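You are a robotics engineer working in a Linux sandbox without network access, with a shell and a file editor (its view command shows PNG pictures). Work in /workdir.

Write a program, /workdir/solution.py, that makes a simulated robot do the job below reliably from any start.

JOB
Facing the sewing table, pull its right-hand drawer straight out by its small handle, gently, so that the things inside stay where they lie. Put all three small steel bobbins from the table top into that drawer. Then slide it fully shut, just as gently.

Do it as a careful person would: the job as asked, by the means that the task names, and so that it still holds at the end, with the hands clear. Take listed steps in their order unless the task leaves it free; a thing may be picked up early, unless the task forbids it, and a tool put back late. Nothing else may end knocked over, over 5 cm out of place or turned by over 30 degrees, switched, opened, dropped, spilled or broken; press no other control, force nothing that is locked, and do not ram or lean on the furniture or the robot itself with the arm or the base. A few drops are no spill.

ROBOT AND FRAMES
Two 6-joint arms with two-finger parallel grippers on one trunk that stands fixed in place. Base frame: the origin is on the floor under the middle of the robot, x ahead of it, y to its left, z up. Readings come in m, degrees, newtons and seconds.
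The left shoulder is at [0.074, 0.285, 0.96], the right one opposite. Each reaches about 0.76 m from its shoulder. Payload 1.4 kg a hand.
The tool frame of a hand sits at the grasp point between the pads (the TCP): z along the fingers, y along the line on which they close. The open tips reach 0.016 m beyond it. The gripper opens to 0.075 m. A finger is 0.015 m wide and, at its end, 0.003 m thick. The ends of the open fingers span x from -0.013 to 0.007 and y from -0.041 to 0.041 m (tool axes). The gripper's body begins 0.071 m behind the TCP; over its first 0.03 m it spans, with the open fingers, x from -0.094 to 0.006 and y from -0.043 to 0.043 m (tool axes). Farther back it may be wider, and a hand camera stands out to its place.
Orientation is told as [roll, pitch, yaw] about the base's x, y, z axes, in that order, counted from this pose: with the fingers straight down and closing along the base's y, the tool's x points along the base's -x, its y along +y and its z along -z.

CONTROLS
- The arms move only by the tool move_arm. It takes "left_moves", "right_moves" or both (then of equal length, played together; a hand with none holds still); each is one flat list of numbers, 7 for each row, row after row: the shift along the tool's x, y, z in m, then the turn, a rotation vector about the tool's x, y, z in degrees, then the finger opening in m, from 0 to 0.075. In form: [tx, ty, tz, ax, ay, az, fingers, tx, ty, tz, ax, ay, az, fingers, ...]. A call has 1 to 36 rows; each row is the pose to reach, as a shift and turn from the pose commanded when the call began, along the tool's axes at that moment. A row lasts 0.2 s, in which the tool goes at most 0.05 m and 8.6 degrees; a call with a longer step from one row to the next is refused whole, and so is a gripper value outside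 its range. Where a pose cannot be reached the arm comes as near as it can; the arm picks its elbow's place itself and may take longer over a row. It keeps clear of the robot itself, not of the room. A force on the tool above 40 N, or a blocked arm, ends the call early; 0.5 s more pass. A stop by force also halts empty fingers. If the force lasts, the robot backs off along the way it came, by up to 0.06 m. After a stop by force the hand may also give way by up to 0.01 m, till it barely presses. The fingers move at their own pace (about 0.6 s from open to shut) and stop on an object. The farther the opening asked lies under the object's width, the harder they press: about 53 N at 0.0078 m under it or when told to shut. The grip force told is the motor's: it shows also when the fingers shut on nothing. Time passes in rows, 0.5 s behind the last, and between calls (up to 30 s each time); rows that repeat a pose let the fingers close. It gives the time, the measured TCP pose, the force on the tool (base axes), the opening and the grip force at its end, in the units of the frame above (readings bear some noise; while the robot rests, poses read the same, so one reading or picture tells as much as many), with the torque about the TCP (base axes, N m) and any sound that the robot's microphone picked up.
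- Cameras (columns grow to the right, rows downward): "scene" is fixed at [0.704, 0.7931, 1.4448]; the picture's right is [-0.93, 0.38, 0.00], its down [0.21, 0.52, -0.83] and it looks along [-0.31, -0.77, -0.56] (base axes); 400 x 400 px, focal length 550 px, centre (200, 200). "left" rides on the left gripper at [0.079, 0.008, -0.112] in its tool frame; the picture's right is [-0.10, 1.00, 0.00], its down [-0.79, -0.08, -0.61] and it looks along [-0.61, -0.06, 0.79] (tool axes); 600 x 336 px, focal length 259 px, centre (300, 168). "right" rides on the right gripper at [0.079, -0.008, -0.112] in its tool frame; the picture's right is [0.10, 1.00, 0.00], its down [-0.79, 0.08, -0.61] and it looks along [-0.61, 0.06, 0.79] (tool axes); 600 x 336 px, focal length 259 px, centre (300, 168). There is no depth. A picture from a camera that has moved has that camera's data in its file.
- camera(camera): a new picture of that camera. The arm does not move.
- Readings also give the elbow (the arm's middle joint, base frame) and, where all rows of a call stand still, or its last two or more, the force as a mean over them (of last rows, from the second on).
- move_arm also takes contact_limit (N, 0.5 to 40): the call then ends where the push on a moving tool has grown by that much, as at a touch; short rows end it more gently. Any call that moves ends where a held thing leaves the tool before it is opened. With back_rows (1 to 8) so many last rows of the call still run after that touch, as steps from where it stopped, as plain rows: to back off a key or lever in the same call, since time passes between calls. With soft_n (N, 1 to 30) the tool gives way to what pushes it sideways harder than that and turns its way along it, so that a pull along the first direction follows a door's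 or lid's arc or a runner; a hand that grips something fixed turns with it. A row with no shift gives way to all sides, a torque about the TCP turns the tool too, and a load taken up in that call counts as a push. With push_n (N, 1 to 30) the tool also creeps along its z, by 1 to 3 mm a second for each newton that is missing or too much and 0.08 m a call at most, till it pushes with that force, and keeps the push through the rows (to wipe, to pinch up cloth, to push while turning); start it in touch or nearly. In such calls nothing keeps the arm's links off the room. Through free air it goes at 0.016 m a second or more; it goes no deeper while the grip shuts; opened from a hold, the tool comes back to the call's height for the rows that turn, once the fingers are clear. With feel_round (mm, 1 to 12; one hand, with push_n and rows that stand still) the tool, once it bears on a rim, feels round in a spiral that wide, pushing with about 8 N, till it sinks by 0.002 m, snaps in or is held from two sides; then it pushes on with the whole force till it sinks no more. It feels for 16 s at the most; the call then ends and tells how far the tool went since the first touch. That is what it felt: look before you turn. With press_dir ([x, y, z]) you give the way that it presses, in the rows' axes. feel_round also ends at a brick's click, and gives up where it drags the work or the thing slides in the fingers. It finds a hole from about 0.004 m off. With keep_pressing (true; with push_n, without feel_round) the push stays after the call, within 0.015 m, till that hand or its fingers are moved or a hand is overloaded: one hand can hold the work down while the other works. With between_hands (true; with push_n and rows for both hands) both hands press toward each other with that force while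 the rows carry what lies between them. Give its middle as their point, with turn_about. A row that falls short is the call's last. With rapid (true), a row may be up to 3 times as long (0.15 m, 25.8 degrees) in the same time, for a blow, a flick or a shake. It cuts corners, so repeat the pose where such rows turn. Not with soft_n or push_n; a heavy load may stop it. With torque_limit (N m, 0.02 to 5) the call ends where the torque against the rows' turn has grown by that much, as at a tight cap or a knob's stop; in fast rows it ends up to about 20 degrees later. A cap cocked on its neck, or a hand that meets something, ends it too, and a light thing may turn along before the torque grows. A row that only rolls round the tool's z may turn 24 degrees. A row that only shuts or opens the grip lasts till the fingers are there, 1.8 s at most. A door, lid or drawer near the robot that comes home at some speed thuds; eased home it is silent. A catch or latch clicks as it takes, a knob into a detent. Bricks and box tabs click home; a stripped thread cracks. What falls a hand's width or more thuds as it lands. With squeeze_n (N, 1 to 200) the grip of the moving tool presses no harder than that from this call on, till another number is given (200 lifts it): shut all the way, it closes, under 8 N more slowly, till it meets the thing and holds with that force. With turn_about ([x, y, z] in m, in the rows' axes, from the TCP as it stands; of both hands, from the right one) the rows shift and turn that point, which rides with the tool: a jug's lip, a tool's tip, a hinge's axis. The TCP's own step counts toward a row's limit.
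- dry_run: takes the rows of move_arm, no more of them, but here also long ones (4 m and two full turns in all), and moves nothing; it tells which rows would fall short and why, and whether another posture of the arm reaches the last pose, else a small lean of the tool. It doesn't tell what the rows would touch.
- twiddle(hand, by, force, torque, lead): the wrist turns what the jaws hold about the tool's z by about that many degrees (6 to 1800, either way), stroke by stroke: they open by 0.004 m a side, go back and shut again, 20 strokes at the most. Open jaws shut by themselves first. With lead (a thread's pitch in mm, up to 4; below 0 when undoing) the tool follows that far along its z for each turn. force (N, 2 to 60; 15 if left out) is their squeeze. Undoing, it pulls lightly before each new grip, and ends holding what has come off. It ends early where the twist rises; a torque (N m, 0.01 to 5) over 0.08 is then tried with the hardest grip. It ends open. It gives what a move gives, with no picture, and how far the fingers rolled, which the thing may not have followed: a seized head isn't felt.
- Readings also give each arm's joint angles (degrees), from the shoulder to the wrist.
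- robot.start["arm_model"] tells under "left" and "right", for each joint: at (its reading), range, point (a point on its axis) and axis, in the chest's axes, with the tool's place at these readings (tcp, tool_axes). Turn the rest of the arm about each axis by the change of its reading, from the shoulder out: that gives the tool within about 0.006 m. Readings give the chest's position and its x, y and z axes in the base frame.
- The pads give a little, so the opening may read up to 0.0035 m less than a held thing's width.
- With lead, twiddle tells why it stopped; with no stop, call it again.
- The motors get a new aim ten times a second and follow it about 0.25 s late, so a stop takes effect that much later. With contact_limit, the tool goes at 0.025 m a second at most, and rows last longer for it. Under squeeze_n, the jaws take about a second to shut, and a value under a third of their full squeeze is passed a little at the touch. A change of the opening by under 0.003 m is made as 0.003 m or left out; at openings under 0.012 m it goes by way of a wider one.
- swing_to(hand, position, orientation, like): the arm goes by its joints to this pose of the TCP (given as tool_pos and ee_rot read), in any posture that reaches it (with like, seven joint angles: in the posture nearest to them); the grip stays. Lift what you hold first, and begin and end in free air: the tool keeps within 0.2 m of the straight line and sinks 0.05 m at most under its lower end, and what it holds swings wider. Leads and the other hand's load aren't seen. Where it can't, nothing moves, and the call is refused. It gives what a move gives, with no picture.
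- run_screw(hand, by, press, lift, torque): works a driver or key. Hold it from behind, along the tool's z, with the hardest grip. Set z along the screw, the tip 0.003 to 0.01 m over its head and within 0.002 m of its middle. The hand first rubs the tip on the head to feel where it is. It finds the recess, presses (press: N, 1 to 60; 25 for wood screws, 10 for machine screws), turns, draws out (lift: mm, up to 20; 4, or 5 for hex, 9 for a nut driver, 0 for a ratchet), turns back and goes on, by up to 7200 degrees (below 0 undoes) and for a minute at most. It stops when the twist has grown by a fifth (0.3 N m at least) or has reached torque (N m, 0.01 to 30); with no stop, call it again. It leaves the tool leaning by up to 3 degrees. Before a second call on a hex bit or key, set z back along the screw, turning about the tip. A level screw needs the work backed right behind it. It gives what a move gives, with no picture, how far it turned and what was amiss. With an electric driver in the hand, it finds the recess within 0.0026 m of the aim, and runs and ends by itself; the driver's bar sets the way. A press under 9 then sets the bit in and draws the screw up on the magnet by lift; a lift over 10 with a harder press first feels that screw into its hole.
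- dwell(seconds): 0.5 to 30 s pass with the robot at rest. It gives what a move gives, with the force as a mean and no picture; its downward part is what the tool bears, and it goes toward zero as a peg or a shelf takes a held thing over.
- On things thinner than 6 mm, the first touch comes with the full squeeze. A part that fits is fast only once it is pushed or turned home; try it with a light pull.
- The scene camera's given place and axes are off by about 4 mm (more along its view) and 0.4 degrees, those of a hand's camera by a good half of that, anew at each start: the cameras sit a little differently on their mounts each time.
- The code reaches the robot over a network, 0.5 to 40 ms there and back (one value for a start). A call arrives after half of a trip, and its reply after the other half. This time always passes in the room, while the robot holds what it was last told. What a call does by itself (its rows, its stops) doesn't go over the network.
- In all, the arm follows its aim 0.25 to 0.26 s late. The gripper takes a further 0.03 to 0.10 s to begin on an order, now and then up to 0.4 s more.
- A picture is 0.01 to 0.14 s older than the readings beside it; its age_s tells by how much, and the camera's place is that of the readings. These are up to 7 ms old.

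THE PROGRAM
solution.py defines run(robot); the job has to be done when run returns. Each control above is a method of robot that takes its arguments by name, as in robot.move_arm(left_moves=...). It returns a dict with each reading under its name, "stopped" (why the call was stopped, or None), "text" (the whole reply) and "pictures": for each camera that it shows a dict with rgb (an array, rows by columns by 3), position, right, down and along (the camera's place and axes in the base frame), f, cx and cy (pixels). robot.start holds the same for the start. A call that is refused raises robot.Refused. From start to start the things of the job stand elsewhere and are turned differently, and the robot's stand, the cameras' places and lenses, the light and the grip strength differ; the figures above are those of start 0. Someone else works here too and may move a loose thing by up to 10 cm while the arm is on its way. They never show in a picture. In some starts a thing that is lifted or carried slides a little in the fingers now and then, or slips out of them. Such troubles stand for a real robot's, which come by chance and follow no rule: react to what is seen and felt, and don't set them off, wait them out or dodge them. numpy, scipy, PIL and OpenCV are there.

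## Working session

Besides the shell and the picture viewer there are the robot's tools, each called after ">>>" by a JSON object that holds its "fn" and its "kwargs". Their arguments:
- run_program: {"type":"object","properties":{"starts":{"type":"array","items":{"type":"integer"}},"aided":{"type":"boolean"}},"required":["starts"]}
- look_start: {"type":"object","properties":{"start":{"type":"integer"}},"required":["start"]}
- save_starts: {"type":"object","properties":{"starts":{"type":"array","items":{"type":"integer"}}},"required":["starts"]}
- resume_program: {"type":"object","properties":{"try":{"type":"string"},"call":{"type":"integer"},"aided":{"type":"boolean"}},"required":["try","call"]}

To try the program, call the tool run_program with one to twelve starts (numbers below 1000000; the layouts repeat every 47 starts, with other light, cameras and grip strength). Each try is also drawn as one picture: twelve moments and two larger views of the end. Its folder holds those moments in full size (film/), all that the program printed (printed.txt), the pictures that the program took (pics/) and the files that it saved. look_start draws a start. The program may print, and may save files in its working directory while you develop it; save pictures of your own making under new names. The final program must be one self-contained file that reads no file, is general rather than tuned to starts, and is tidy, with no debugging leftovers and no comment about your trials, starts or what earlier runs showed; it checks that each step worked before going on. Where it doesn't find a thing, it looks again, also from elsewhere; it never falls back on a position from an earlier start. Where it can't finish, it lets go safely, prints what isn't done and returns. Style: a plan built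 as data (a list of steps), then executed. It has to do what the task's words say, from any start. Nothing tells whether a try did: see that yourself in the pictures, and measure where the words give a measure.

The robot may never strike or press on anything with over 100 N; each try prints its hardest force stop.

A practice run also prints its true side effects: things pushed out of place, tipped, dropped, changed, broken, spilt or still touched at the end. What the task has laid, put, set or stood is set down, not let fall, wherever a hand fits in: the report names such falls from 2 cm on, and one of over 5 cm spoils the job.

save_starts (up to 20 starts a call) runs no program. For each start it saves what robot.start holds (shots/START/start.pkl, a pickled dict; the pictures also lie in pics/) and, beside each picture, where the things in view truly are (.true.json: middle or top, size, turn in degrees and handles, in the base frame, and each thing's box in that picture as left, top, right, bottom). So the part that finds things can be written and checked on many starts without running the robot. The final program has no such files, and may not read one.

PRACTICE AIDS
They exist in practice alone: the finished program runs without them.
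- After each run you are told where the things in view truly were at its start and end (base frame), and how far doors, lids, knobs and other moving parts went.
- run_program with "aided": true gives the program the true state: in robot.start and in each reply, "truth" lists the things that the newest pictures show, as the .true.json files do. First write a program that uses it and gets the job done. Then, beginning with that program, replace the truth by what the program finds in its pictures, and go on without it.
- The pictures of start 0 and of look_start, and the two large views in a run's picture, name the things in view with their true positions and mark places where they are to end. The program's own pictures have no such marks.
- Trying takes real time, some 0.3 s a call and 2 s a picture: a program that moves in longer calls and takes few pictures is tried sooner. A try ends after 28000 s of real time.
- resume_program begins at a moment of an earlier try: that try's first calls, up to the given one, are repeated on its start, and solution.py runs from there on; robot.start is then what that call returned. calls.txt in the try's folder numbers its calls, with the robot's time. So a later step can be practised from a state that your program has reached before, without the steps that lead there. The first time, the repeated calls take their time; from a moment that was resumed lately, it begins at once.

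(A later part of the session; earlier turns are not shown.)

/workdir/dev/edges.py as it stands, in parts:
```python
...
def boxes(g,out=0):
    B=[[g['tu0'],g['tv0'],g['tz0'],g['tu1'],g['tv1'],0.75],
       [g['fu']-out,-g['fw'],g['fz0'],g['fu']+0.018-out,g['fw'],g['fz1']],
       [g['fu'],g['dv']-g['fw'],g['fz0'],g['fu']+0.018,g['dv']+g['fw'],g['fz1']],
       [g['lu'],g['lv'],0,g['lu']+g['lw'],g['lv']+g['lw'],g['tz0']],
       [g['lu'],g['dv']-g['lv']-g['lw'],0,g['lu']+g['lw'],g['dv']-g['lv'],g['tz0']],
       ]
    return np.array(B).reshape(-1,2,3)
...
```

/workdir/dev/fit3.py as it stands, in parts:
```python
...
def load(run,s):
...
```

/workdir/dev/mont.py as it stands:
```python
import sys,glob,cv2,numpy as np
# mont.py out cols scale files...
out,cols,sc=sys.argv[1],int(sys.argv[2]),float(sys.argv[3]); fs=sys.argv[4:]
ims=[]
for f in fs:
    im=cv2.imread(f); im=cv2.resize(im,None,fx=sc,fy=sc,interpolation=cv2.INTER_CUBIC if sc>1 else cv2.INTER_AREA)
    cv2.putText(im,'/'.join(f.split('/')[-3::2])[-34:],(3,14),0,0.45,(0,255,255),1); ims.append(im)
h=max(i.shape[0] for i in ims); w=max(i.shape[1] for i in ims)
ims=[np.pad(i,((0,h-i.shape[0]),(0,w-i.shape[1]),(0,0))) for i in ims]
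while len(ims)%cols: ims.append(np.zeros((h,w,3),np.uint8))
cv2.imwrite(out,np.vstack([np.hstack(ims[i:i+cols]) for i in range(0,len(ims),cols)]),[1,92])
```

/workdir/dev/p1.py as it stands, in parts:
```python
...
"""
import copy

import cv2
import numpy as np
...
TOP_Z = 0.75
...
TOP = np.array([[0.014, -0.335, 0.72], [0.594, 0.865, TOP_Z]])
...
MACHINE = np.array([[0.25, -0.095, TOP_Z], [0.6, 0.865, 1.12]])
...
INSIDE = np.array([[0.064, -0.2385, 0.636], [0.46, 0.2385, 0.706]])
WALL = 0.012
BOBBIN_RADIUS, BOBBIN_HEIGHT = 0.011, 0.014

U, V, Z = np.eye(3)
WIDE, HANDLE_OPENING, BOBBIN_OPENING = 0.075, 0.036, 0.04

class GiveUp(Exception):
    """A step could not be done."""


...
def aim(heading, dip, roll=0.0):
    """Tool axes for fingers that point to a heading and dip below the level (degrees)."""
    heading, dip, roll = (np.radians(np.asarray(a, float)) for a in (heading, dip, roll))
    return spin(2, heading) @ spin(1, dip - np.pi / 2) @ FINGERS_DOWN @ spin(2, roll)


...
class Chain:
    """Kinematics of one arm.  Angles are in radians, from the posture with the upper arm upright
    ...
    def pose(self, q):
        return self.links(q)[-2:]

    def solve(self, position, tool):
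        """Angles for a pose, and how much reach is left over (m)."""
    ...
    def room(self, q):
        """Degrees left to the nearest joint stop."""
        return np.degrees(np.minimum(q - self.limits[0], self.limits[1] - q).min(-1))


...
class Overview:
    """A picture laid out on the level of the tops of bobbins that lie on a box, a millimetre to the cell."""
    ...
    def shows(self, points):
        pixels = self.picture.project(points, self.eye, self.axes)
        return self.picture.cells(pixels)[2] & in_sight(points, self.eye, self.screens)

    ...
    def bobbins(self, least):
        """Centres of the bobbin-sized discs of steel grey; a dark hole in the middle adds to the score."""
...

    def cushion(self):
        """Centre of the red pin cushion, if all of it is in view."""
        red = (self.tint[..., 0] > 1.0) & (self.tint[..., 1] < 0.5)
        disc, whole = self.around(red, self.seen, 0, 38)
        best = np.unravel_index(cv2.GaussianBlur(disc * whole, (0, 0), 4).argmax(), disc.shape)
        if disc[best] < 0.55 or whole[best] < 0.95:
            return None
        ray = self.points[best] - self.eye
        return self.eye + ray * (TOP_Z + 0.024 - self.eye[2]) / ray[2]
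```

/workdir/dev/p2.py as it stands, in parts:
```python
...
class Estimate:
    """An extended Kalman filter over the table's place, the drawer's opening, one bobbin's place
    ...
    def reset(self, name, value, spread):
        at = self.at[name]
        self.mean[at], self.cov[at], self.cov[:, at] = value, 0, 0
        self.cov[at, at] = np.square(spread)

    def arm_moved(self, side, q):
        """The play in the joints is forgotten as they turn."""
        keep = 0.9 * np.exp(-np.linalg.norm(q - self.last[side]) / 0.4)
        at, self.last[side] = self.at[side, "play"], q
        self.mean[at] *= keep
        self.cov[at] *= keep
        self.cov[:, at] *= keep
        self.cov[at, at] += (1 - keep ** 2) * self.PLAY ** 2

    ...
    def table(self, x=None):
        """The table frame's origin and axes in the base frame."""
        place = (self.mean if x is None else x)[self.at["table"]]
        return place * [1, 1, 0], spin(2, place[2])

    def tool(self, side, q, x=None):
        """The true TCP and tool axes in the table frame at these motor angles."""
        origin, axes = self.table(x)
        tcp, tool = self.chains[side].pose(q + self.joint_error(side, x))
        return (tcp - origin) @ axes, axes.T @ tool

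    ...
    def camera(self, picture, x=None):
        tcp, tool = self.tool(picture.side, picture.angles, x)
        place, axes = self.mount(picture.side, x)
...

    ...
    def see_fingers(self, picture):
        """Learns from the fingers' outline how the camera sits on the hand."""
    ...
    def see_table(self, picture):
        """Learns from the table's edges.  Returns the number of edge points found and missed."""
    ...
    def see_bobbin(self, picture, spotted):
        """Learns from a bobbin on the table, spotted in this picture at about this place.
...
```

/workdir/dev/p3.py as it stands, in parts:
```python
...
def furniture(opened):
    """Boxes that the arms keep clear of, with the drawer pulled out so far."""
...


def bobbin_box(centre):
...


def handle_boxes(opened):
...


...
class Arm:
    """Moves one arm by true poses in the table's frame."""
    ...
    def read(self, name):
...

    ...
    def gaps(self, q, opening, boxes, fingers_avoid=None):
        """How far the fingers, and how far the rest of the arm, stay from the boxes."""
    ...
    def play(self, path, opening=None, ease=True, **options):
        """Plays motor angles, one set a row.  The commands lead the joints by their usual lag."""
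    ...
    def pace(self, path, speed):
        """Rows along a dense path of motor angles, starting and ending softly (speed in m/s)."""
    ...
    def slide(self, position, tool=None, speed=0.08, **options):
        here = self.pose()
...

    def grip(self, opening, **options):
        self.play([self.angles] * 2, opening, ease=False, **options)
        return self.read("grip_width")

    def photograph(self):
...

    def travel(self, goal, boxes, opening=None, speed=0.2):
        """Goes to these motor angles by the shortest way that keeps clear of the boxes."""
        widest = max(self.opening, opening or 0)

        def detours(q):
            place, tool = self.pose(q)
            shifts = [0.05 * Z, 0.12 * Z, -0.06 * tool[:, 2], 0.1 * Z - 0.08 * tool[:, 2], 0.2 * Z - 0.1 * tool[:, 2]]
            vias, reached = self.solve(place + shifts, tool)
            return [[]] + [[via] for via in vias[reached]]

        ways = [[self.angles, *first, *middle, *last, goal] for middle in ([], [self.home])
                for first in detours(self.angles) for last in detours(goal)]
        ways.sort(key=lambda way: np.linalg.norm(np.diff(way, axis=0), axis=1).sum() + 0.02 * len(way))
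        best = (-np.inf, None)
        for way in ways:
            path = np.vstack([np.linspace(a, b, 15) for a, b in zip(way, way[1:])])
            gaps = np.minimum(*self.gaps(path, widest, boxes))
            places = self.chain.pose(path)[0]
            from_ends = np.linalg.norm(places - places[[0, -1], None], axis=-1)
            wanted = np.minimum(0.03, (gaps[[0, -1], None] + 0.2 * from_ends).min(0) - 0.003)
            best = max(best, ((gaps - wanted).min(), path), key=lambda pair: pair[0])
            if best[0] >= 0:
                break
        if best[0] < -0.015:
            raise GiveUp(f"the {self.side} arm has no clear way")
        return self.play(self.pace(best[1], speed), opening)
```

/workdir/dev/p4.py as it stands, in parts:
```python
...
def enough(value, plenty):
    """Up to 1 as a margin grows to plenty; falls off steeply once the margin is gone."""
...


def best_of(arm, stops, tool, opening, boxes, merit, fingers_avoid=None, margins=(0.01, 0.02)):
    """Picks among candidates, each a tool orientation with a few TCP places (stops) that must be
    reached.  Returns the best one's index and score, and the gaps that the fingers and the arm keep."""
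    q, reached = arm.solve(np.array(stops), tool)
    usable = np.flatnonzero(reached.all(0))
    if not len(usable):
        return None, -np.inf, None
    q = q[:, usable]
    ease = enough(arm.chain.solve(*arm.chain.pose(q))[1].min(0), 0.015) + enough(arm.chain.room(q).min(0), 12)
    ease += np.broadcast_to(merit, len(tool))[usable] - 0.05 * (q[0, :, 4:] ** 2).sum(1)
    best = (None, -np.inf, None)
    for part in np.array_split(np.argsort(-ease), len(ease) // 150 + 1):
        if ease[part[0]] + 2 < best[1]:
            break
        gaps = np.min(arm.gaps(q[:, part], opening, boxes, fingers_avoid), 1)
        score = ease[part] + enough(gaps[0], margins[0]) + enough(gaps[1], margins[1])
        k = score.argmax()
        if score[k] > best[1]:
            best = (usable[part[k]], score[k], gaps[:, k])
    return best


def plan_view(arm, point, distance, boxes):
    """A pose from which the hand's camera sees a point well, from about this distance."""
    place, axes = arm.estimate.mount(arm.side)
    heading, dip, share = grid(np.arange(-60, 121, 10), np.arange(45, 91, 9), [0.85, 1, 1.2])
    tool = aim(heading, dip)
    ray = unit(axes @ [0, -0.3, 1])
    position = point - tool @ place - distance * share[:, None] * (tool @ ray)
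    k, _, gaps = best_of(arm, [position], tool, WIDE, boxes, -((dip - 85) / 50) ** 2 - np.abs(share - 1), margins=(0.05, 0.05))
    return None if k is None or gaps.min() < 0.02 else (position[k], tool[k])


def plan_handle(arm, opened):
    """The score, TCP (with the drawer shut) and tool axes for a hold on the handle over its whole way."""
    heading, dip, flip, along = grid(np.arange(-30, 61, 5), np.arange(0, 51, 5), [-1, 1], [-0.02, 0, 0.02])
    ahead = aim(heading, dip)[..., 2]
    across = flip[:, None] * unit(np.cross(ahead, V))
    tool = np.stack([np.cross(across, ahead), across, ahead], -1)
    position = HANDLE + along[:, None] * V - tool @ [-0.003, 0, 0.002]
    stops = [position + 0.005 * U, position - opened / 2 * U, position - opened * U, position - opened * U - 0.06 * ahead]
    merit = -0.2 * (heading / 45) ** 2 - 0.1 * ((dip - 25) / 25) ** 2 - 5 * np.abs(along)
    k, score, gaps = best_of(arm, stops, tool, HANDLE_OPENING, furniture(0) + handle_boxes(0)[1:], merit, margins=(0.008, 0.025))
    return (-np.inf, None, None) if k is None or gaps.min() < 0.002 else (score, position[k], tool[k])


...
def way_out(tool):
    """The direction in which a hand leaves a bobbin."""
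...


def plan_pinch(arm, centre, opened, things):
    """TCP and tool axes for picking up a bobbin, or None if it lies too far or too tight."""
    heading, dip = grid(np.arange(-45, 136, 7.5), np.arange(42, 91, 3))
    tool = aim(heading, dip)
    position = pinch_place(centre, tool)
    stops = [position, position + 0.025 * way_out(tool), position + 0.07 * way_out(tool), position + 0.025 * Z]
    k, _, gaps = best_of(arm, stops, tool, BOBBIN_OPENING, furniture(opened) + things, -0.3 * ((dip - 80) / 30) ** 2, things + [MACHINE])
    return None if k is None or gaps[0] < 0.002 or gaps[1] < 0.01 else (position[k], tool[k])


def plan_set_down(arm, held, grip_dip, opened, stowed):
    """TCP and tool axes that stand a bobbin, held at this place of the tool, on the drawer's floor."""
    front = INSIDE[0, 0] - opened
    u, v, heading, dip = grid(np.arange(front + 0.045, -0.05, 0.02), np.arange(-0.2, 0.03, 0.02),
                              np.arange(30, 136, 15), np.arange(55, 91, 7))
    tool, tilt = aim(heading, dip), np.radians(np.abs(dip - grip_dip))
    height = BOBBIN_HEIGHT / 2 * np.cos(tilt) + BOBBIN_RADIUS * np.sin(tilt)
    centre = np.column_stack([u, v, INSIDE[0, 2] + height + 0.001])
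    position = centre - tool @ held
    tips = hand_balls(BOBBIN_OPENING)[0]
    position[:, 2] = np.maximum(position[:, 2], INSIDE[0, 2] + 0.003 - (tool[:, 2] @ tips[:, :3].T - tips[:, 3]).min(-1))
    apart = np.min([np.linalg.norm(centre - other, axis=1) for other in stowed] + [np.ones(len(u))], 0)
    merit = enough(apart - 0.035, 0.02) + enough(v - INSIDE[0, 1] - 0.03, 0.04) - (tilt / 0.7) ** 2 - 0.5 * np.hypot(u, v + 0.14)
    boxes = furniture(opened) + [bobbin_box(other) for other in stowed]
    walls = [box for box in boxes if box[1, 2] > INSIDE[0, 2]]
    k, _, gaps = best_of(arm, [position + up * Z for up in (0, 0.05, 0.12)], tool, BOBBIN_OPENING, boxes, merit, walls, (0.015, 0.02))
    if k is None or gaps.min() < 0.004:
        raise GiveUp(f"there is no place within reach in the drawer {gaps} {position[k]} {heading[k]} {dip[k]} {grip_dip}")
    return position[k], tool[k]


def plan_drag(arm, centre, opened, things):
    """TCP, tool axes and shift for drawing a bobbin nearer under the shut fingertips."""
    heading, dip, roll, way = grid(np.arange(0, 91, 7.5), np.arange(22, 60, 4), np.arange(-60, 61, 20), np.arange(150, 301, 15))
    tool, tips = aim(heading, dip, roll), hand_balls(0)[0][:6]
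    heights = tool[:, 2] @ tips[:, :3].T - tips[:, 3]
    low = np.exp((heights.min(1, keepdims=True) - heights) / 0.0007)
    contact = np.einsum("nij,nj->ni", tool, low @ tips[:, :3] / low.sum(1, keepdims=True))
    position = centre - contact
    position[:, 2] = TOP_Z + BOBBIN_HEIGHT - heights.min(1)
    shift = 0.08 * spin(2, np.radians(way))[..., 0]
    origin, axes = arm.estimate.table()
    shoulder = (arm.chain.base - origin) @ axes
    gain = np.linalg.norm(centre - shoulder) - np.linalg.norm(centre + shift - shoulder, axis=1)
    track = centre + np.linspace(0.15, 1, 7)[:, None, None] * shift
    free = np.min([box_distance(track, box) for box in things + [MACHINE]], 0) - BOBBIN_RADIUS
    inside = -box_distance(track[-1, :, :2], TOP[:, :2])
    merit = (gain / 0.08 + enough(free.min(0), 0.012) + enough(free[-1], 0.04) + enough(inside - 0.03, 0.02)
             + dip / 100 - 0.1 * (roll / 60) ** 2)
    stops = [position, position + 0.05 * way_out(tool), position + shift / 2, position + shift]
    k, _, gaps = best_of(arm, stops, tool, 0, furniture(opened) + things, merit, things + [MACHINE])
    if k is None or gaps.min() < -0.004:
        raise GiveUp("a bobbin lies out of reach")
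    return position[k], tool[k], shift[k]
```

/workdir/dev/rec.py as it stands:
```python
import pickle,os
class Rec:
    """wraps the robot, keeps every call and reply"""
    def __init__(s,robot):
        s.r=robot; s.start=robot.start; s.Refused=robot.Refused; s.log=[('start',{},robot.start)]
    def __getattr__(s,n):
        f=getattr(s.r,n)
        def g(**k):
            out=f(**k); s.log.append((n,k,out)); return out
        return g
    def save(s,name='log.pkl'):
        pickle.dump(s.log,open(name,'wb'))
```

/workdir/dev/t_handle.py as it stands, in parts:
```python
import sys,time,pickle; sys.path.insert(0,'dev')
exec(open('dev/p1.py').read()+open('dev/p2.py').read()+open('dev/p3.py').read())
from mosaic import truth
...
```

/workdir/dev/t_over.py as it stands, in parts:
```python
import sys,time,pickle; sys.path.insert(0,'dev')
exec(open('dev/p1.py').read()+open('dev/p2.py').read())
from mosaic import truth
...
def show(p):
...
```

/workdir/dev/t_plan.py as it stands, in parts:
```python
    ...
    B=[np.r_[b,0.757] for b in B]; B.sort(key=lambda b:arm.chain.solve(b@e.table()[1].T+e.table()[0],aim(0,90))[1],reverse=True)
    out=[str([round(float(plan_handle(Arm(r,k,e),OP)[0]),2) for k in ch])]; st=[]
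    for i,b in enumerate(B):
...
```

```bash
cd /workdir && python3 - <<'E'
s=open('dev/p4.py').read()
a=s.index('def best_of'); b=s.index('def plan_view')
s=s[:a]+'''def best_of(arm, stops, tool, merit, opening, boxes, least, fingers_avoid=None):
    """Picks among candidates, each a tool orientation with a few TCP places (stops) to be reached
    while the fingers and the rest of the arm keep their least gaps to the boxes.
    Returns the best one's index (or None) and score."""
    q, reached = arm.solve(np.array(stops), tool)
    usable = np.flatnonzero(reached.all(0))
    q = q[:, usable]
    ease = enough(arm.chain.solve(*arm.chain.pose(q))[1].min(0), 0.015) + enough(arm.chain.room(q).min(0), 12)
    ease += merit[usable] - 0.05 * (q[0, :, 4:] ** 2).sum(1)
    best, top = None, -np.inf
    for part in np.array_split(np.argsort(-ease), len(ease) // 150 + 1):
        if not len(part) or ease[part[0]] + 2 < top:
            break
        spare = np.min(arm.gaps(q[:, part], opening, boxes, fingers_avoid), 1) - np.array(least)[:, None]
        score = np.where(spare.min(0) < 0, -np.inf, ease[part] + enough(spare, 0.012).sum(0))
        if score.max() > top:
            best, top = usable[part[score.argmax()]], score.max()
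    return best, top


'''+s[b:]
s=s.replace('''    k, _, gaps = best_of(arm, [position], tool, WIDE, boxes, -((dip - 85) / 50) ** 2 - np.abs(share - 1), margins=(0.05, 0.05))
    return None if k is None or gaps.min() < 0.02 else (position[k], tool[k])''','''    k, _ = best_of(arm, [position], tool, -((dip - 85) / 50) ** 2 - np.abs(share - 1), WIDE, boxes, (0.04, 0.04))
    return None if k is None else (position[k], tool[k])''')
s=s.replace('''    k, score, gaps = best_of(arm, stops, tool, HANDLE_OPENING, furniture(0) + handle_boxes(0)[1:], merit, margins=(0.008, 0.025))
    return (-np.inf, None, None) if k is None or gaps.min() < 0.002 else (score, position[k], tool[k])''','''    k, score = best_of(arm, stops, tool, merit, HANDLE_OPENING, furniture(0) + handle_boxes(0)[1:], (0.001, 0.012))
    return None if k is None else (score, position[k], tool[k])''')
s=s.replace('''    k, _, gaps = best_of(arm, stops, tool, BOBBIN_OPENING, furniture(opened) + things, -0.3 * ((dip - 80) / 30) ** 2, things + [MACHINE])
    return None if k is None or gaps[0] < 0.002 or gaps[1] < 0.01 else (position[k], tool[k])''','''    merit = -0.3 * ((dip - 80) / 30) ** 2
    k, _ = best_of(arm, stops, tool, merit, BOBBIN_OPENING, furniture(opened) + things, (0.001, 0.009), things + [MACHINE])
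    return None if k is None else (position[k], tool[k])''')
s=s.replace('''    k, _, gaps = best_of(arm, [position + up * Z for up in (0, 0.05, 0.12)], tool, BOBBIN_OPENING, boxes, merit, walls, (0.015, 0.02))
    if k is None or gaps.min() < 0.004:
        raise GiveUp(f"there is no place within reach in the drawer {gaps} {position[k]} {heading[k]} {dip[k]} {grip_dip}")''','''    k, _ = best_of(arm, [position + up * Z for up in (0, 0.04, 0.08, 0.13)], tool, merit, BOBBIN_OPENING, boxes, (0.008, 0.01), walls)
    if k is None:
        raise GiveUp("there is no place within reach in the drawer")''')
s=s.replace('''    k, _, gaps = best_of(arm, stops, tool, 0, furniture(opened) + things, merit, things + [MACHINE])
    if k is None or gaps.min() < -0.004:''','''    k, _ = best_of(arm, stops, tool, merit, 0, furniture(opened) + things, (-0.004, 0.002), things + [MACHINE])
    if k is None:''')
open('dev/p4.py','w').write(s)
s=open('dev/t_plan.py').read()
s=s.replace("plan_handle(Arm(r,k,e),OP)[0]","(plan_handle(Arm(r,k,e),OP) or [0])[0]")
open('dev/t_plan.py','w').write(s)
E
python3 dev/t_plan.py 0 1 2 10 11 13 14 15 17 20 23 25 26 30 34 40 41
```

```text
0 [3.29, 3.4] | h53 d81 -> h90 d83 [ -71. -140.] g5/25 | h53 d75 -> h90 d76 [-71. -80.] g4/25 | h23 d45 -> h75 d55 [-71. -20.] g6/30 0.3s
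1 [3.4, 0.0] | h23 d51 -> h90 d55 [ -71. -160.] g5/22 | h53 d51 -> h90 d55 [-131. -160.] g5/22 DRAG h75 d26 roll-51 [-80.   0.] sp19 g0/15 | h53 d45 -> h90 d76 [-111. -200.] g10/32 0.4s
2 [3.63, 2.43] | h53 d81 -> h90 d83 [ -71. -140.] g5/25 | h60 d81 -> h90 d83 [-131. -140.] g5/32 | h30 d78 -> h90 d69 [-71. -80.] g5/25 0.3s
10 [3.29, 3.4] | h45 d81 -> h90 d83 [ -71. -140.] g5/25 | h7 d66 -> h90 d69 [-71. -80.] g5/25 DRAG h58 d38 roll-16 [-80.   0.] sp16 g20/16 | h45 d54 -> h75 d55 [-71. -20.] g4/29 0.3s
11 [0.0, 3.18] | h38 d81 -> h75 d83 [-111. -160.] g5/44 | h45 d81 -> h60 d69 [ -91. -100.] g5/24 | h38 d72 -> h120 d62 [-151.  -80.] g5/22 0.3s
13 [0.0, 3.18] | h45 d63 -> h75 d62 [ -71. -160.] g4/24 | h45 d48 -> h60 d55 [-71. -60.] g6/31 | h53 d42 -> h90 d55 [-131. -160.] g7/22 0.2s
14 [3.37, 3.42] | h38 d81 -> h90 d83 [ -71. -140.] g5/25 | h53 d72 -> h90 d69 [-71. -80.] g4/25 | h15 d42 -> h75 d55 [-71. -20.] g7/30 0.3s
15 [0.0, 3.5] | h38 d78 -> h60 d76 [ -91. -140.] g4/25 | h30 d69 -> h60 d69 [-91. -80.] g4/33 | h45 d54 -> h60 d55 [-71. -20.] g4/31 0.3s
17 [0.0, 3.18] | h23 d78 -> h60 d76 [ -91. -140.] g4/25 | h45 d78 -> h45 d83 [-151. -160.] g5/23 | h53 d42 -> h60 d55 [-71. -60.] g7/32 0.2s
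20 [3.29, 3.4] | h30 d81 -> h90 d83 [ -71. -140.] g5/25 | h45 d75 -> h90 d76 [-71. -80.] g4/25 | h38 d42 -> h75 d55 [-71. -20.] g7/30 0.3s
23 [3.63, 2.43] | h45 d78 -> h90 d76 [ -71. -140.] g4/25 | h23 d57 -> h60 d55 [-71. -60.] g4/31 DRAG h33 d34 roll16 [-80.   0.] sp17 g8/10 | h30 d48 -> h90 d55 [-131. -160.] g6/22 0.4s
25 [3.63, 2.43] | h60 d72 -> h90 d69 [ -71. -160.] g4/25 | h68 d54 -> h60 d55 [-71. -60.] g4/31 DRAG h3 d38 roll30 [-69. -40.] sp17 g46/17 | h53 d54 -> h90 d55 [-131.  -40.] g4/27 0.3s
26 [0.0, 3.5] | h53 d54 -> h60 d55 [-71. -60.] g4/31 | h38 d51 -> h60 d55 [-71.  -0.] g5/31 | h45 d42 -> h90 d55 [ -71. -160.] g7/22 0.2s
30 [3.63, 2.43] | h53 d60 -> h75 d62 [ -71. -160.] g5/24 | h53 d54 -> h60 d55 [-71. -60.] g4/31 DRAG h18 d38 roll30 [-57. -57.] sp22 g42/14 | h53 d57 -> h90 d62 [-131. -160.] g5/26 0.3s
34 [3.63, 2.43] | h53 d81 -> h90 d83 [ -71. -140.] g5/25 DRAG h30 d46 roll0 [-80.   0.] sp19 g9/30 | h53 d60 -> h60 d62 [-71. -80.] g5/22 DRAG h7 d30 roll34 [-69. -40.] sp7 g42/2 | h30 d45 -> h90 d55 [-131. -160.] g6/22 0.5s
40 [3.29, 3.4] | h53 d81 -> h90 d83 [ -71. -140.] g5/25 | h53 d48 -> h60 d55 [-71. -60.] g6/31 DRAG h74 d34 roll-46 [-80.   0.] sp13 g14/10 | h23 d45 -> h90 d55 [-131. -160.] g6/22 0.4s
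41 [0.0, 3.46] | h53 d75 -> h60 d76 [ -91. -140.] g4/25 | h45 d69 -> h75 d69 [-91. -80.] g4/29 | h53 d45 -> h75 d55 [-71. -20.] g6/30 0.2s
```

```bash
cd /workdir && python3 - <<'E'
s=open('dev/p3.py').read()
s=s.replace('''    def travel(self, goal, boxes, opening=None, speed=0.2):
        """Goes to these motor angles by the shortest way that keeps clear of the boxes."""
        widest = max(self.opening, opening or 0)
''','''    def travel(self, goal, boxes, opening=None, speed=0.2, margin=0.03):
        """Goes to these motor angles by the shortest way that keeps clear of the boxes."""
        widest = max(self.read("grip_width"), opening or 0)
''').replace("np.minimum(0.03, (gaps","np.minimum(margin, (gaps")
s=s.replace('''    def grip(self''','''    def settle(self, position, tool, tolerance=0.002):
        """Slides to a true pose, and once more if friction leaves the hand beside it."""
        for speed in (0.06, 0.02):
            if np.linalg.norm(self.pose()[0] - position) > tolerance and not self.slide(position, tool, speed):
                raise Setback(f"the {self.side} hand met something")

    def grip(self''')
s=s.replace('raise GiveUp(','raise Setback(')
open('dev/p3.py','w').write(s)
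s=open('dev/p4.py').read().replace('raise GiveUp(','raise Setback('); open('dev/p4.py','w').write(s)
s=open('dev/p1.py').read().replace('''class GiveUp(Exception):
    """A step could not be done."""''','''class Setback(Exception):
    """An attempt at a step did not work."""''').replace("WALL = 0.012\n","WALL = 0.012\nPULL = 0.28\n").replace("import copy\n","import copy\nfrom collections import namedtuple\n")
open('dev/p1.py','w').write(s)
E
cat > dev/p5.py <<'E'

# ---------------------------------------------------------------- the job

class Job:
    """What the robot knows of the job, and the actions that the plan is made of."""

    # Places high above any furniture: x, y, z in the base frame, heading and dip.  The last is the arm's rest.
    LOOKOUTS = {"left": [(0.38, 0.12, 1.0, -30, 62), (0.36, 0.32, 1.02, -35, 60)],
                "right": [(0.38, -0.10, 1.03, -5, 75), (0.36, -0.30, 1.06, 5, 75)]}
    # Points of the table top to look at for bobbins, with the camera's distance.
    SEARCH = [(0.16, -0.2, 0.36), (0.27, -0.17, 0.3), (0.12, -0.02, 0.33), (0.38, -0.27, 0.36), (0.06, -0.27, 0.27)]

    def __init__(self, robot):
        self.robot = robot
        chains = {side: Chain(robot.start, side) for side in ("left", "right")}
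        self.estimate = Estimate(robot.start, chains)
        self.arms = {side: Arm(robot, side, self.estimate) for side in chains}
        self.picker = self.arms["right"]
        self.on_top, self.stowed, self.cushion = [], [], None
        self.table_found = self.home_felt = False
        self.hold = None

    # ------------------------------------------------------------ looking

    @property
    def opened(self):
        return self.estimate["drawer"][0]

    def things(self, without=None):
        """Boxes round the loose things on the table top."""
        boxes = [bobbin_box(centre) for centre in self.on_top if centre is not without]
        if self.cushion is not None:
            boxes.append(self.cushion + np.array([[-0.031, -0.031, -0.024], [0.031, 0.031, 0.016]]))
        return boxes

    def obstacles(self):
        return furniture(self.opened) + handle_boxes(self.opened) + self.things()

    def look(self, arm):
        picture = arm.photograph()
        self.estimate.see_table(picture)
        return picture

    def go(self, arm, position, tool, **options):
        if not arm.travel(arm.solve(position, tool)[0], self.obstacles(), **options):
            raise Setback(f"the {arm.side} arm met something")

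    def rest(self, arm):
        arm.travel(arm.home, self.obstacles(), WIDE)

    def survey(self, least=1.1):
        """Takes a picture with the picking hand and notes what lies on the table and in the drawer."""
        picture = self.look(self.picker)
        eye, axes = self.estimate.camera(picture)
        top = Overview(picture, eye, axes, np.array([TOP[0], [0.5, 0.2, TOP_Z]]), [MACHINE] + self.things()[len(self.on_top):])
        floor = np.array([INSIDE[0] - self.opened * U, [0.1, INSIDE[1, 1], INSIDE[0, 2]]])
        drawer = Overview(picture, eye, axes, floor, furniture(self.opened))
        self.on_top, self.stowed = top.revise(self.on_top, least), drawer.revise(self.stowed, least)
        cushion = top.cushion()
        self.cushion = self.cushion if cushion is None else cushion
        return picture

    def view(self, point, distance, least=1.1):
        pose = plan_view(self.picker, np.array(point), distance, self.obstacles())
        if pose:
            self.go(self.picker, *pose, opening=WIDE)
            self.survey(least)

    def find_bobbins(self):
        """Looks round until all three are accounted for; the second round takes any that stands on edge."""
        for least in (1.1, 0.8):
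            for u, v, distance in self.SEARCH:
                if len(self.on_top) + len(self.stowed) >= 3 and self.on_top:
                    return
                self.view((u, v, TOP_Z), distance, least)
            if self.on_top:
                return
            for v in (-0.14, 0.08):
                self.view((-0.06, v, INSIDE[0, 2]), 0.35, least)
            if len(self.stowed) >= 3:
                return

    def look_out(self):
        pictures = []
        for side, arm in self.arms.items():
            for *position, heading, dip in self.LOOKOUTS[side]:
                arm.home = arm.chain.solve(np.array(position), aim(heading, dip))[0]
                arm.play(arm.pace(np.linspace(arm.angles, arm.home, 20), 0.2), WIDE)
                pictures.append(arm.photograph())
        return pictures

    # ------------------------------------------------------------ the drawer

    def take_handle(self):
        """Grips the handle with the arm that reaches it best, and returns that arm."""
        if self.hold is None:
            holds = [(*plan, arm) for arm in self.arms.values() for plan in [plan_handle(arm, PULL)] if plan]
            if not holds:
                raise Setback("neither arm reaches the handle")
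            self.hold = max(holds, key=lambda hold: hold[0])[1:]
        position, tool, arm = self.hold
        for other in self.arms.values():
            if other is not arm:
                self.rest(other)
        self.go(arm, position - self.opened * U - 0.06 * tool[:, 2] + 0.02 * Z, tool, opening=WIDE)
        self.look(arm)
        arm.slide(position - self.opened * U - 0.03 * tool[:, 2], tool, opening=HANDLE_OPENING)
        self.look(arm)
        arm.settle(position - self.opened * U, tool, 0.003)
        arm.grip(0)
        self.check_handle(arm)
        return arm

    def check_handle(self, arm):
        if not 0.006 < arm.read("grip_width") < 0.016:
            self.leave_handle(arm)
            raise Setback("the handle is not in the fingers")

    def leave_handle(self, arm):
        arm.command = arm.angles
        arm.grip(HANDLE_OPENING)
        position, tool = arm.pose()
        arm.slide(position - 0.06 * tool[:, 2])
        self.look(arm)

    def slide_drawer(self, arm, distance, speed, **options):
        """Moves the handle so far into the table, and returns how far it went."""
        before = arm.pose()[0]
        arm.slide(before + distance * U, speed=speed, **options)
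        went = (arm.pose()[0] - before) @ U
        self.estimate.shift("drawer", -went, 0.03 * abs(went))
        return went

    def open_drawer(self):
        arm = self.take_handle()
        self.slide_drawer(arm, -0.012, 0.012)
        self.slide_drawer(arm, self.opened - PULL, 0.04, ease=False)
        self.check_handle(arm)
        self.leave_handle(arm)
        if arm is not self.picker:
            self.rest(arm)

    def shut_drawer(self):
        """Slides the drawer nearly shut, then eases it on until it pushes back."""
        arm = self.take_handle()
        if self.opened > 0.03:
            self.slide_drawer(arm, 0.012, 0.012)
            self.slide_drawer(arm, self.opened - 0.012, 0.04, ease=False)
        stalled = 0
        for _ in range(25):
            went = self.slide_drawer(arm, 0.0025, 0.01, ease=False)
            stalled = stalled + 1 if went < 0.001 else 0
            push = -np.array(arm.read("contact_force")) @ self.estimate.table()[1] @ U
            self.home_felt = stalled >= 4 or (stalled >= 1 and push > 27)
            if self.home_felt or arm.reply["stopped"]:
                break
        self.check_handle(arm)
        self.leave_handle(arm)

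    # ------------------------------------------------------------ the bobbins

    def sight(self, expected):
        """Measures the bobbin that was expected here.  Returns its entry in the list."""
        picture = self.survey()
        spotted = min(self.on_top, key=lambda centre: np.linalg.norm(centre - expected), default=None)
        if spotted is None or np.linalg.norm(spotted - expected) > 0.02:
            raise Setback("a bobbin is not where it was")
        self.estimate.see_bobbin(picture, spotted)
        spotted[:] = self.estimate.bobbin()
        return spotted

    def close_in(self, bobbin, position, tool, opening):
        """Comes down to a pose by a bobbin, which is measured again on the way.  Returns the corrected TCP."""
        offset = position - bobbin
        self.go(self.picker, position + 0.06 * way_out(tool), tool, opening=max(opening, BOBBIN_OPENING), margin=0.02)
        first = self.sight(bobbin)
        if np.linalg.norm(first - bobbin) > 0.006:
            return None
        self.picker.slide(first + offset + 0.022 * way_out(tool), tool)
        bobbin = self.sight(first)
        if np.linalg.norm(first - bobbin) > 0.006:
            return None
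        return bobbin

    def draw_nearer(self, bobbin):
        """Draws a bobbin that lies too far for a grip toward the arm, under the shut fingertips."""
        arm = self.picker
        position, tool, shift = plan_drag(arm, bobbin, self.opened, self.things(bobbin))
        offset = position - bobbin
        bobbin = self.close_in(bobbin, position, tool, 0)
        if bobbin is None:
            return
        arm.grip(0)
        arm.settle(bobbin + offset + 0.006 * Z, tool)
        arm.slide(bobbin + offset - 0.004 * Z, tool, 0.02)
        arm.slide(bobbin + offset - 0.004 * Z + shift, tool, 0.03)
        arm.slide(arm.pose()[0] + 0.05 * way_out(tool), speed=0.05)
        bobbin += shift
        arm.grip(BOBBIN_OPENING)
        self.survey()

    def pick(self):
        """Lifts the nearest bobbin.  Returns its place in the tool frame, or None if there is none left."""
        arm = self.picker
        origin, axes = self.estimate.table()
        for _ in range(8):
            self.find_bobbins()
            if not self.on_top:
                return None
            bobbin = min(self.on_top, key=lambda centre: np.linalg.norm(origin + axes @ centre - arm.chain.base))
            pinch = plan_pinch(arm, bobbin, self.opened, self.things(bobbin))
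            if pinch is None:
                self.draw_nearer(bobbin)
                continue
            position, tool = pinch
            offset = position - bobbin
            bobbin = self.close_in(bobbin, position, tool, BOBBIN_OPENING)
            if bobbin is not None:
                break
        else:
            raise Setback("the hand does not get to a bobbin")
        arm.settle(bobbin + offset, tool)
        self.look(arm)
        arm.grip(0)
        position, tool = arm.pose()
        arm.slide(position + 0.026 * Z, speed=0.05)
        self.check_bobbin()
        self.on_top = [centre for centre in self.on_top if centre is not bobbin]
        return (bobbin - position) @ tool * [1, 0, 1]

    def check_bobbin(self):
        if not 0.009 < self.picker.read("grip_width") < 0.028:
            raise Setback("the bobbin is not in the fingers")

    def stow_bobbin(self):
        """Carries a bobbin low over the table and the drawer, and stands it on the drawer's floor."""
        arm = self.picker
        held = self.pick()
        if held is None:
            return
        lifted, tool = arm.pose()
        position, upright = plan_set_down(arm, held, np.degrees(np.arcsin(-tool[2, 2])), self.opened, self.stowed)
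        edge = np.array([0.04, np.clip(position[1], -0.18, -0.12), lifted[2]])
        for goal in (edge, position + 0.025 * Z):
            self.go(arm, goal, upright if arm.solve(goal, upright)[1] else tool, speed=0.12, margin=0.012)
            self.check_bobbin()
        self.look(arm)
        arm.slide(position, upright, 0.03)
        self.check_bobbin()
        self.stowed.append(arm.pose()[0] + upright @ held)
        arm.grip(0.034)
        arm.slide(position + 0.05 * Z, upright, 0.05)
        arm.slide(position + 0.13 * Z, upright, opening=WIDE)
        self.survey()

    # ------------------------------------------------------------ the end

    def let_go(self):
        pass

    def withdraw(self):
        for arm in self.arms.values():
            self.rest(arm)


Step = namedtuple("Step", "task act done tries vital")


def make_plan(job):
    return [
        Step("find the sewing table", job.find_table, lambda: job.table_found, 3, True),
        Step("pull the drawer out", job.open_drawer, lambda: job.opened > PULL - 0.03, 4, True),
        *(Step(f"put bobbin {count} of 3 in", job.stow_bobbin, lambda count=count: len(job.stowed) >= count, 5, False)
          for count in (1, 2, 3)),
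        Step("slide the drawer shut", job.shut_drawer, lambda: job.home_felt and job.opened < 0.008, 4, True),
    ]


def carry_out(job, step):
    for _ in range(step.tries):
        if step.done():
            break
        try:
            step.act()
        except (Setback, job.robot.Refused) as trouble:
            print(f"While trying to {step.task}: {trouble}.")
            job.let_go()
    return step.done()


def run(robot):
    job = Job(robot)
    plan, undone = make_plan(job), []
    for number, step in enumerate(plan):
        if not carry_out(job, step):
            undone += plan[number:] if step.vital else [step]
            if step.vital:
                break
    job.withdraw()
    print("Not done: " + "; ".join(step.task for step in undone) + "." if undone else "All steps are done.")
E
python3 - <<'E'
s=open('/workdir/dev/p1.py').read()
s=s.replace('''    def cushion(self):''','''    def revise(self, known, least):
        """The bobbins in this picture, and those known ones whose place it does not show."""
        found = self.bobbins(least)
        for centre in known:
            if all(np.linalg.norm(centre - other) > 0.018 for other in found):
                faint = [other for other in self.bobbins(0.7) if np.linalg.norm(centre - other) < 0.012]
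                hidden = not self.shows(centre + 0.016 * np.array([U, V, -U, -V, Z / 2])).all()
                found += faint[:1] or ([centre] if hidden else [])
        return found

    def cushion(self):''')
open('/workdir/dev/p1.py','w').write(s)
s=open('/workdir/dev/p2.py').read()
s=s.replace('''    def arm_moved(self''','''    def shift(self, name, change, spread):
        at = self.at[name]
        self.mean[at] += change
        self.cov[at, at] += np.square(spread)

    def arm_moved(self''')
open('/workdir/dev/p2.py','w').write(s)
E
cat > dev/dbg.py <<'E'
# development wrapper: logging and (optionally) the true table place
from rec import Rec
import time
np.set_printoptions(precision=1,suppress=True,linewidth=200)
_run=run
def _wrap(cls,name,show):
    f=getattr(cls,name)
    def g(self,*a,**k):
        out=f(self,*a,**k); show(self,out,*a,**k); return out
    setattr(cls,name,g)
def _n(): return f'#{len(_R.log)-1}'
_wrap(Estimate,'see_table',lambda e,o,p,*a,**k: _quiet or print(_n(),' table',p.side,o,'dr %.1f'%(e['drawer'][0]*1e3),'place',e['table']*[1e3,1e3,57.3]))
_wrap(Estimate,'see_bobbin',lambda e,o,p,s: print(_n(),' bobbin %.2f'%o,s[:2]*1e3,e['bobbin']*1e3))
_wrap(Job,'survey',lambda j,o,*a,**k: print(_n(),' top',*[b[:2]*1e3 for b in j.on_top],'in',*[b[:2]*1e3 for b in j.stowed],'cu',None if j.cushion is None else j.cushion[:2]*1e3))
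def _sl(a,o,position,*x,**k): print(_n(),'slide',a.side,position*1e3,'err',(a.pose()[0]-position)*1e3,'F',np.array(a.read('contact_force'))@a.estimate.table()[1],'w %.1f'%(a.read('grip_width')*1e3),a.reply['stopped'] or '',*[l for l in a.reply['text'].split('\n') if not l.startswith(('left','right','chest','time'))])
_wrap(Arm,'slide',_sl)
_wrap(Arm,'travel',lambda a,o,g,*x,**k: _sl(a,o,a.pose(g)[0]) )
_wrap(Arm,'grip',lambda a,o,w,**k: print(_n(),'grip',w,o,a.pose()[0]*1e3,'dip %.0f'%np.degrees(np.arcsin(-a.pose()[1][2,2]))))
_quiet=False
if not hasattr(Job,'find_table') or AIDED:
    def _find(j):
        H=[np.array(t['handles'][0]) for t in j.robot.start['truth'] if t['name']=='sewing table right drawer'][0]
        pics=j.look_out(); j.estimate.reset('table',[H[0],H[1],-np.pi/4],[.008,.008,.015])
        for p in pics: j.estimate.see_fingers(p)
        for p in pics: j.estimate.see_table(p)
        j.table_found=True; print('true',H*1e3)
    Job.find_table=_find
def run(robot):
    global _R
    _R=Rec(robot)
    try: _run(_R)
    finally: _R.save()
E
cat > solution.py <<'E'
import sys; sys.path.insert(0,'/workdir/dev')
AIDED=True
exec(''.join(open(f'/workdir/dev/{k}.py').read() for k in ('p1','p2','p3','p4','p5','dbg')))
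E
python3 -c "exec(open('solution.py').read())"
```

```text
(no output)
```

>>> {"fn": "run_program", "kwargs": {"starts": [0], "aided": true}}

```text
start 0: the program crashed; ended at 42 s after 29 calls; force stops 0; side effects: none; picture: runs/008_start0/film.png
truly, at the start (base frame, m): sewing table right drawer middle [0.787, -0.211, 0.651], slid to 0.0 (shut 0.0, open 0.34); bobbin middle [0.595, -0.233, 0.757], turned -63.0 degrees; bobbin middle [0.604, -0.454, 0.757], turned -154.0 degrees; bobbin middle [0.539, -0.235, 0.757], turned -110.0 degrees; rough stone middle [0.364, -0.512, 0.865], turned 116.0 degrees; rough stone middle [0.406, -0.557, 0.864], turned -103.0 degrees; rough stone middle [0.31, -0.566, 0.863], turned 160.0 degrees; stone tray middle [0.332, -0.587, 0.862], turned -135.0 degrees; rough stone middle [0.353, -0.608, 0.864], turned 169.0 degrees
truly, at the end (base frame, m): sewing table right drawer middle [0.65, -0.074, 0.651], slid to 0.1938 (shut 0.0, open 0.34); bobbin middle [0.595, -0.233, 0.757], turned -63.0 degrees; sewing table right drawer inside top [0.688, -0.112, 0.636], turned -135.0 degrees; bobbin middle [0.604, -0.454, 0.757], turned -154.0 degrees; bobbin middle [0.539, -0.235, 0.757], turned -110.0 degrees; yellow cloth square middle [0.547, -0.13, 0.637], its own corners [[0.555, -0.012, 0.637], [0.433, -0.127, 0.637], [0.539, -0.243, 0.637], [0.661, -0.129, 0.637]], 100% lying open; purple cloth square middle [0.703, 0.026, 0.637], its own corners [[0.71, 0.143, 0.637], [0.588, 0.029, 0.637], [0.694, -0.087, 0.637], [0.816, 0.027, 0.637]], 100% lying open; green patch middle [0.778, -0.117, 0.751], its own corners [[0.782, -0.01, 0.751], [0.675, -0.111, 0.751], [0.773, -0.22, 0.751],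 [0.881, -0.119, 0.751]], 100% lying open
truly, parts that move: sewing table right drawer slides from 0 (shut) to 340 (open) mm: 0 at the start, 0 to 193.8 on the way, 193.8 at the end; stone tumbler power switch slides from 0 (shut) to 12 (open) mm: -0 at the start, -0 to -0 on the way, -0 at the end; sewing machine power switch slides from 0 (shut) to 12 (open) mm: -0 at the start, -0 to -0 on the way, -0 at the end; sewing machine stitch dial turns from 0 (shut) to 180 (open) degrees: 0 at the start, 0 to 0 on the way, 0 at the end
8 -65.9 -45. ]
#8  table right (75, 22) dr -0.4 place [642.8 -65.9 -44.9]
#8  table right (106, 55) dr -0.2 place [642.4 -66.3 -44.9]
true [640. -64. 670.]
#9 slide left [-469.3   82.5 1029. ] err [-0.2 -0.8 -1.5] F [ 0.8 -2.9 -1.2] w 75.0 
#10 slide right [-41.4 -45.8 695.1] err [-1.1  0.3  2.1] F [-1.8 -3.9  4.8] w 75.0 
#11  table right (68, 10) dr -0.2 place [642.5 -66.7 -44.9]
#12 slide right [-20.3 -24.7 672.5] err [-1.2  2.2  2.5] F [-0.8 -2.5  1.7] w 36.1 
#13  table right (62, 9) dr 0.0 place [642.2 -66.9 -44.9]
#14 slide right [  0.6  -3.5 669.9] err [-2.   1.4  1.8] F [-1.7 -3.5  2.7] w 36.1 
#15 slide right [  0.6  -3.5 669.9] err [-0.5  1.6  1.5] F [-0.4 -2.1  2.7] w 36.1 
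#16 grip 0 0.0099 [  0.2  -1.8 670.2] dip 5
#17 slide right [-11.8  -1.8 670.2] err [8.  1.  0.1] F [ 6.2  6.9 -6.3] w 9.9 
#19 slide right [-279.8   -0.8  670.3] err [75.9 -1.6  1. ] F [13.   0.7  1.7] w 9.9 
#20 grip 0.036 0.0359 [-259.3   -3.5  673.1] dip 5
While trying to pull the drawer out: row 1 steps farther than a row can; nothing moved.
#21 slide left [-469.4   82.5 1029.1] err [1.  0.9 2.3] F [2.  0.7 0.1] w 75.0 
While trying to pull the drawer out: row 1 steps farther than a row can; nothing moved.
#22 slide left [-469.4   82.5 1029.1] err [-1.  -2.2 -4.1] F [0.6 1.2 1.4] w 75.0 
While trying to pull the drawer out: row 1 steps farther than a row can; nothing moved.
#23 slide left [-469.4   82.5 1029.1] err [0.4 0.5 1.2] F [-0.1  0.  -1.6] w 75.0 
While trying to pull the drawer out: row 1 steps farther than a row can; nothing moved.
#24 slide left [-469.4   82.5 1029.1] err [-1.3 -1.  -2.8] F [0.1 0.3 0.2] w 75.0 
Traceback (most recent call last):
  File "<string>", line 1147, in run
  File "<string>", line 1115, in run
  File "<string>", line 1079, in withdraw
  File "<string>", line 865, in rest
  File "<string>", line 1125, in g
  File "<string>", line 694, in travel
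  File "<string>", line 627, in play
  File "/workdir/dev/rec.py", line 9, in g
    out=f(**k); s.log.append((n,k,out)); return out
Refused: row 1 steps farther than a row can; nothing moved
```

```bash
cd /workdir && python3 - <<'E'
import pickle,numpy as np
log=pickle.load(open('runs/008_start0/log.pkl','rb'))
for i in (17,18,19,20):
    n,k,o=log[i]; m=np.array(k['right_moves']).reshape(-1,7); print(i,len(m),m[-1].round(4)); print('\n'.join(l for l in o['text'].split('\n') if not l.startswith(('left','chest'))))
E
python3 dev/mont.py dev/a.jpg 3 0.8 $(ls runs/008_start0/pics/*.png | tail -n +4)
```

```text
17 8 [-0.0161 -0.0094 -0.0075  0.7916 -0.3135  0.632   0.    ]
time: 27.3
right_tool_pos: [0.6439, -0.0667, 0.6686]
right_ee_rot: [-84.0, -3.4, 91.4]
right_contact_force: [9.2, 0.5, -6.3]
right_ft_torque: [-0.03, -0.29, 0.03]
right_grip_width: 0.0099
right_gripper_force: 53.3
right_joint angles: [33.1, 102.6, 0.0, 55.5, -61.1, 121.2, -82.9]
right_elbow: [0.2929, -0.1479, 0.9029]
right joints allow a turn about the tool's z of: [200.0, -30.0]
18 36 [-0.1923  0.031  -0.1866 -0.1623  0.0152  0.0692  0.    ]
time: 34.4
right_tool_pos: [0.5037, 0.0745, 0.669]
right_ee_rot: [-83.6, -3.0, 87.6]
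right_contact_force: [10.8, -9.9, 2.3]
right_ft_torque: [0.08, 0.05, -0.04]
right_grip_width: 0.0099
right_gripper_force: 53.3
right_joint angles: [56.6, 102.8, 0.0, 51.9, -52.6, 148.1, -76.7]
right_elbow: [0.2131, -0.0681, 0.9011]
right hand out of reach, approached as far as the arm can: row 33 (row 33: the arm would meet the robot's body; short by 0.009 m and 0.0 degrees)
right joints allow a turn about the tool's z of: [190.0, 0.0]
19 2 [-0.0042  0.0007 -0.0041 -0.0035  0.0007  0.0005  0.    ]
time: 35.3
right_tool_pos: [0.5037, 0.0745, 0.669]
right_ee_rot: [-83.6, -3.0, 87.6]
right_contact_force: [9.7, -8.7, 1.7]
right_ft_torque: [0.07, 0.07, 0.0]
right_grip_width: 0.0099
right_gripper_force: 53.5
right_joint angles: [56.6, 102.8, 0.0, 51.9, -52.6, 148.1, -76.7]
right_elbow: [0.2131, -0.0681, 0.9011]
right hand out of reach, approached as far as the arm can: row 2 (row 2: the arm would meet the robot's body; short by 0.005 m and 0.0 degrees)
right joints allow a turn about the tool's z of: [190.0, 0.0]
20 2 [0.    0.    0.    0.    0.    0.    0.036]
time: 36.4
right_tool_pos: [0.4637, 0.1142, 0.6716]
right_ee_rot: [-84.2, -3.6, 92.2]
right_contact_force: [0.5, 0.9, -0.8]
right_mean force: [2.71, -0.25, -0.67]
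right_ft_torque: [-0.07, 0.05, 0.08]
right_grip_width: 0.0359
right_gripper_force: 0.0
right_joint angles: [62.3, 102.8, 0.0, 51.9, -53.2, 149.3, -76.5]
right_elbow: [0.1889, -0.054, 0.902]
right joints allow a turn about the tool's z of: [190.0, 0.0]
the right forearm leant on something, up to 6 N
```

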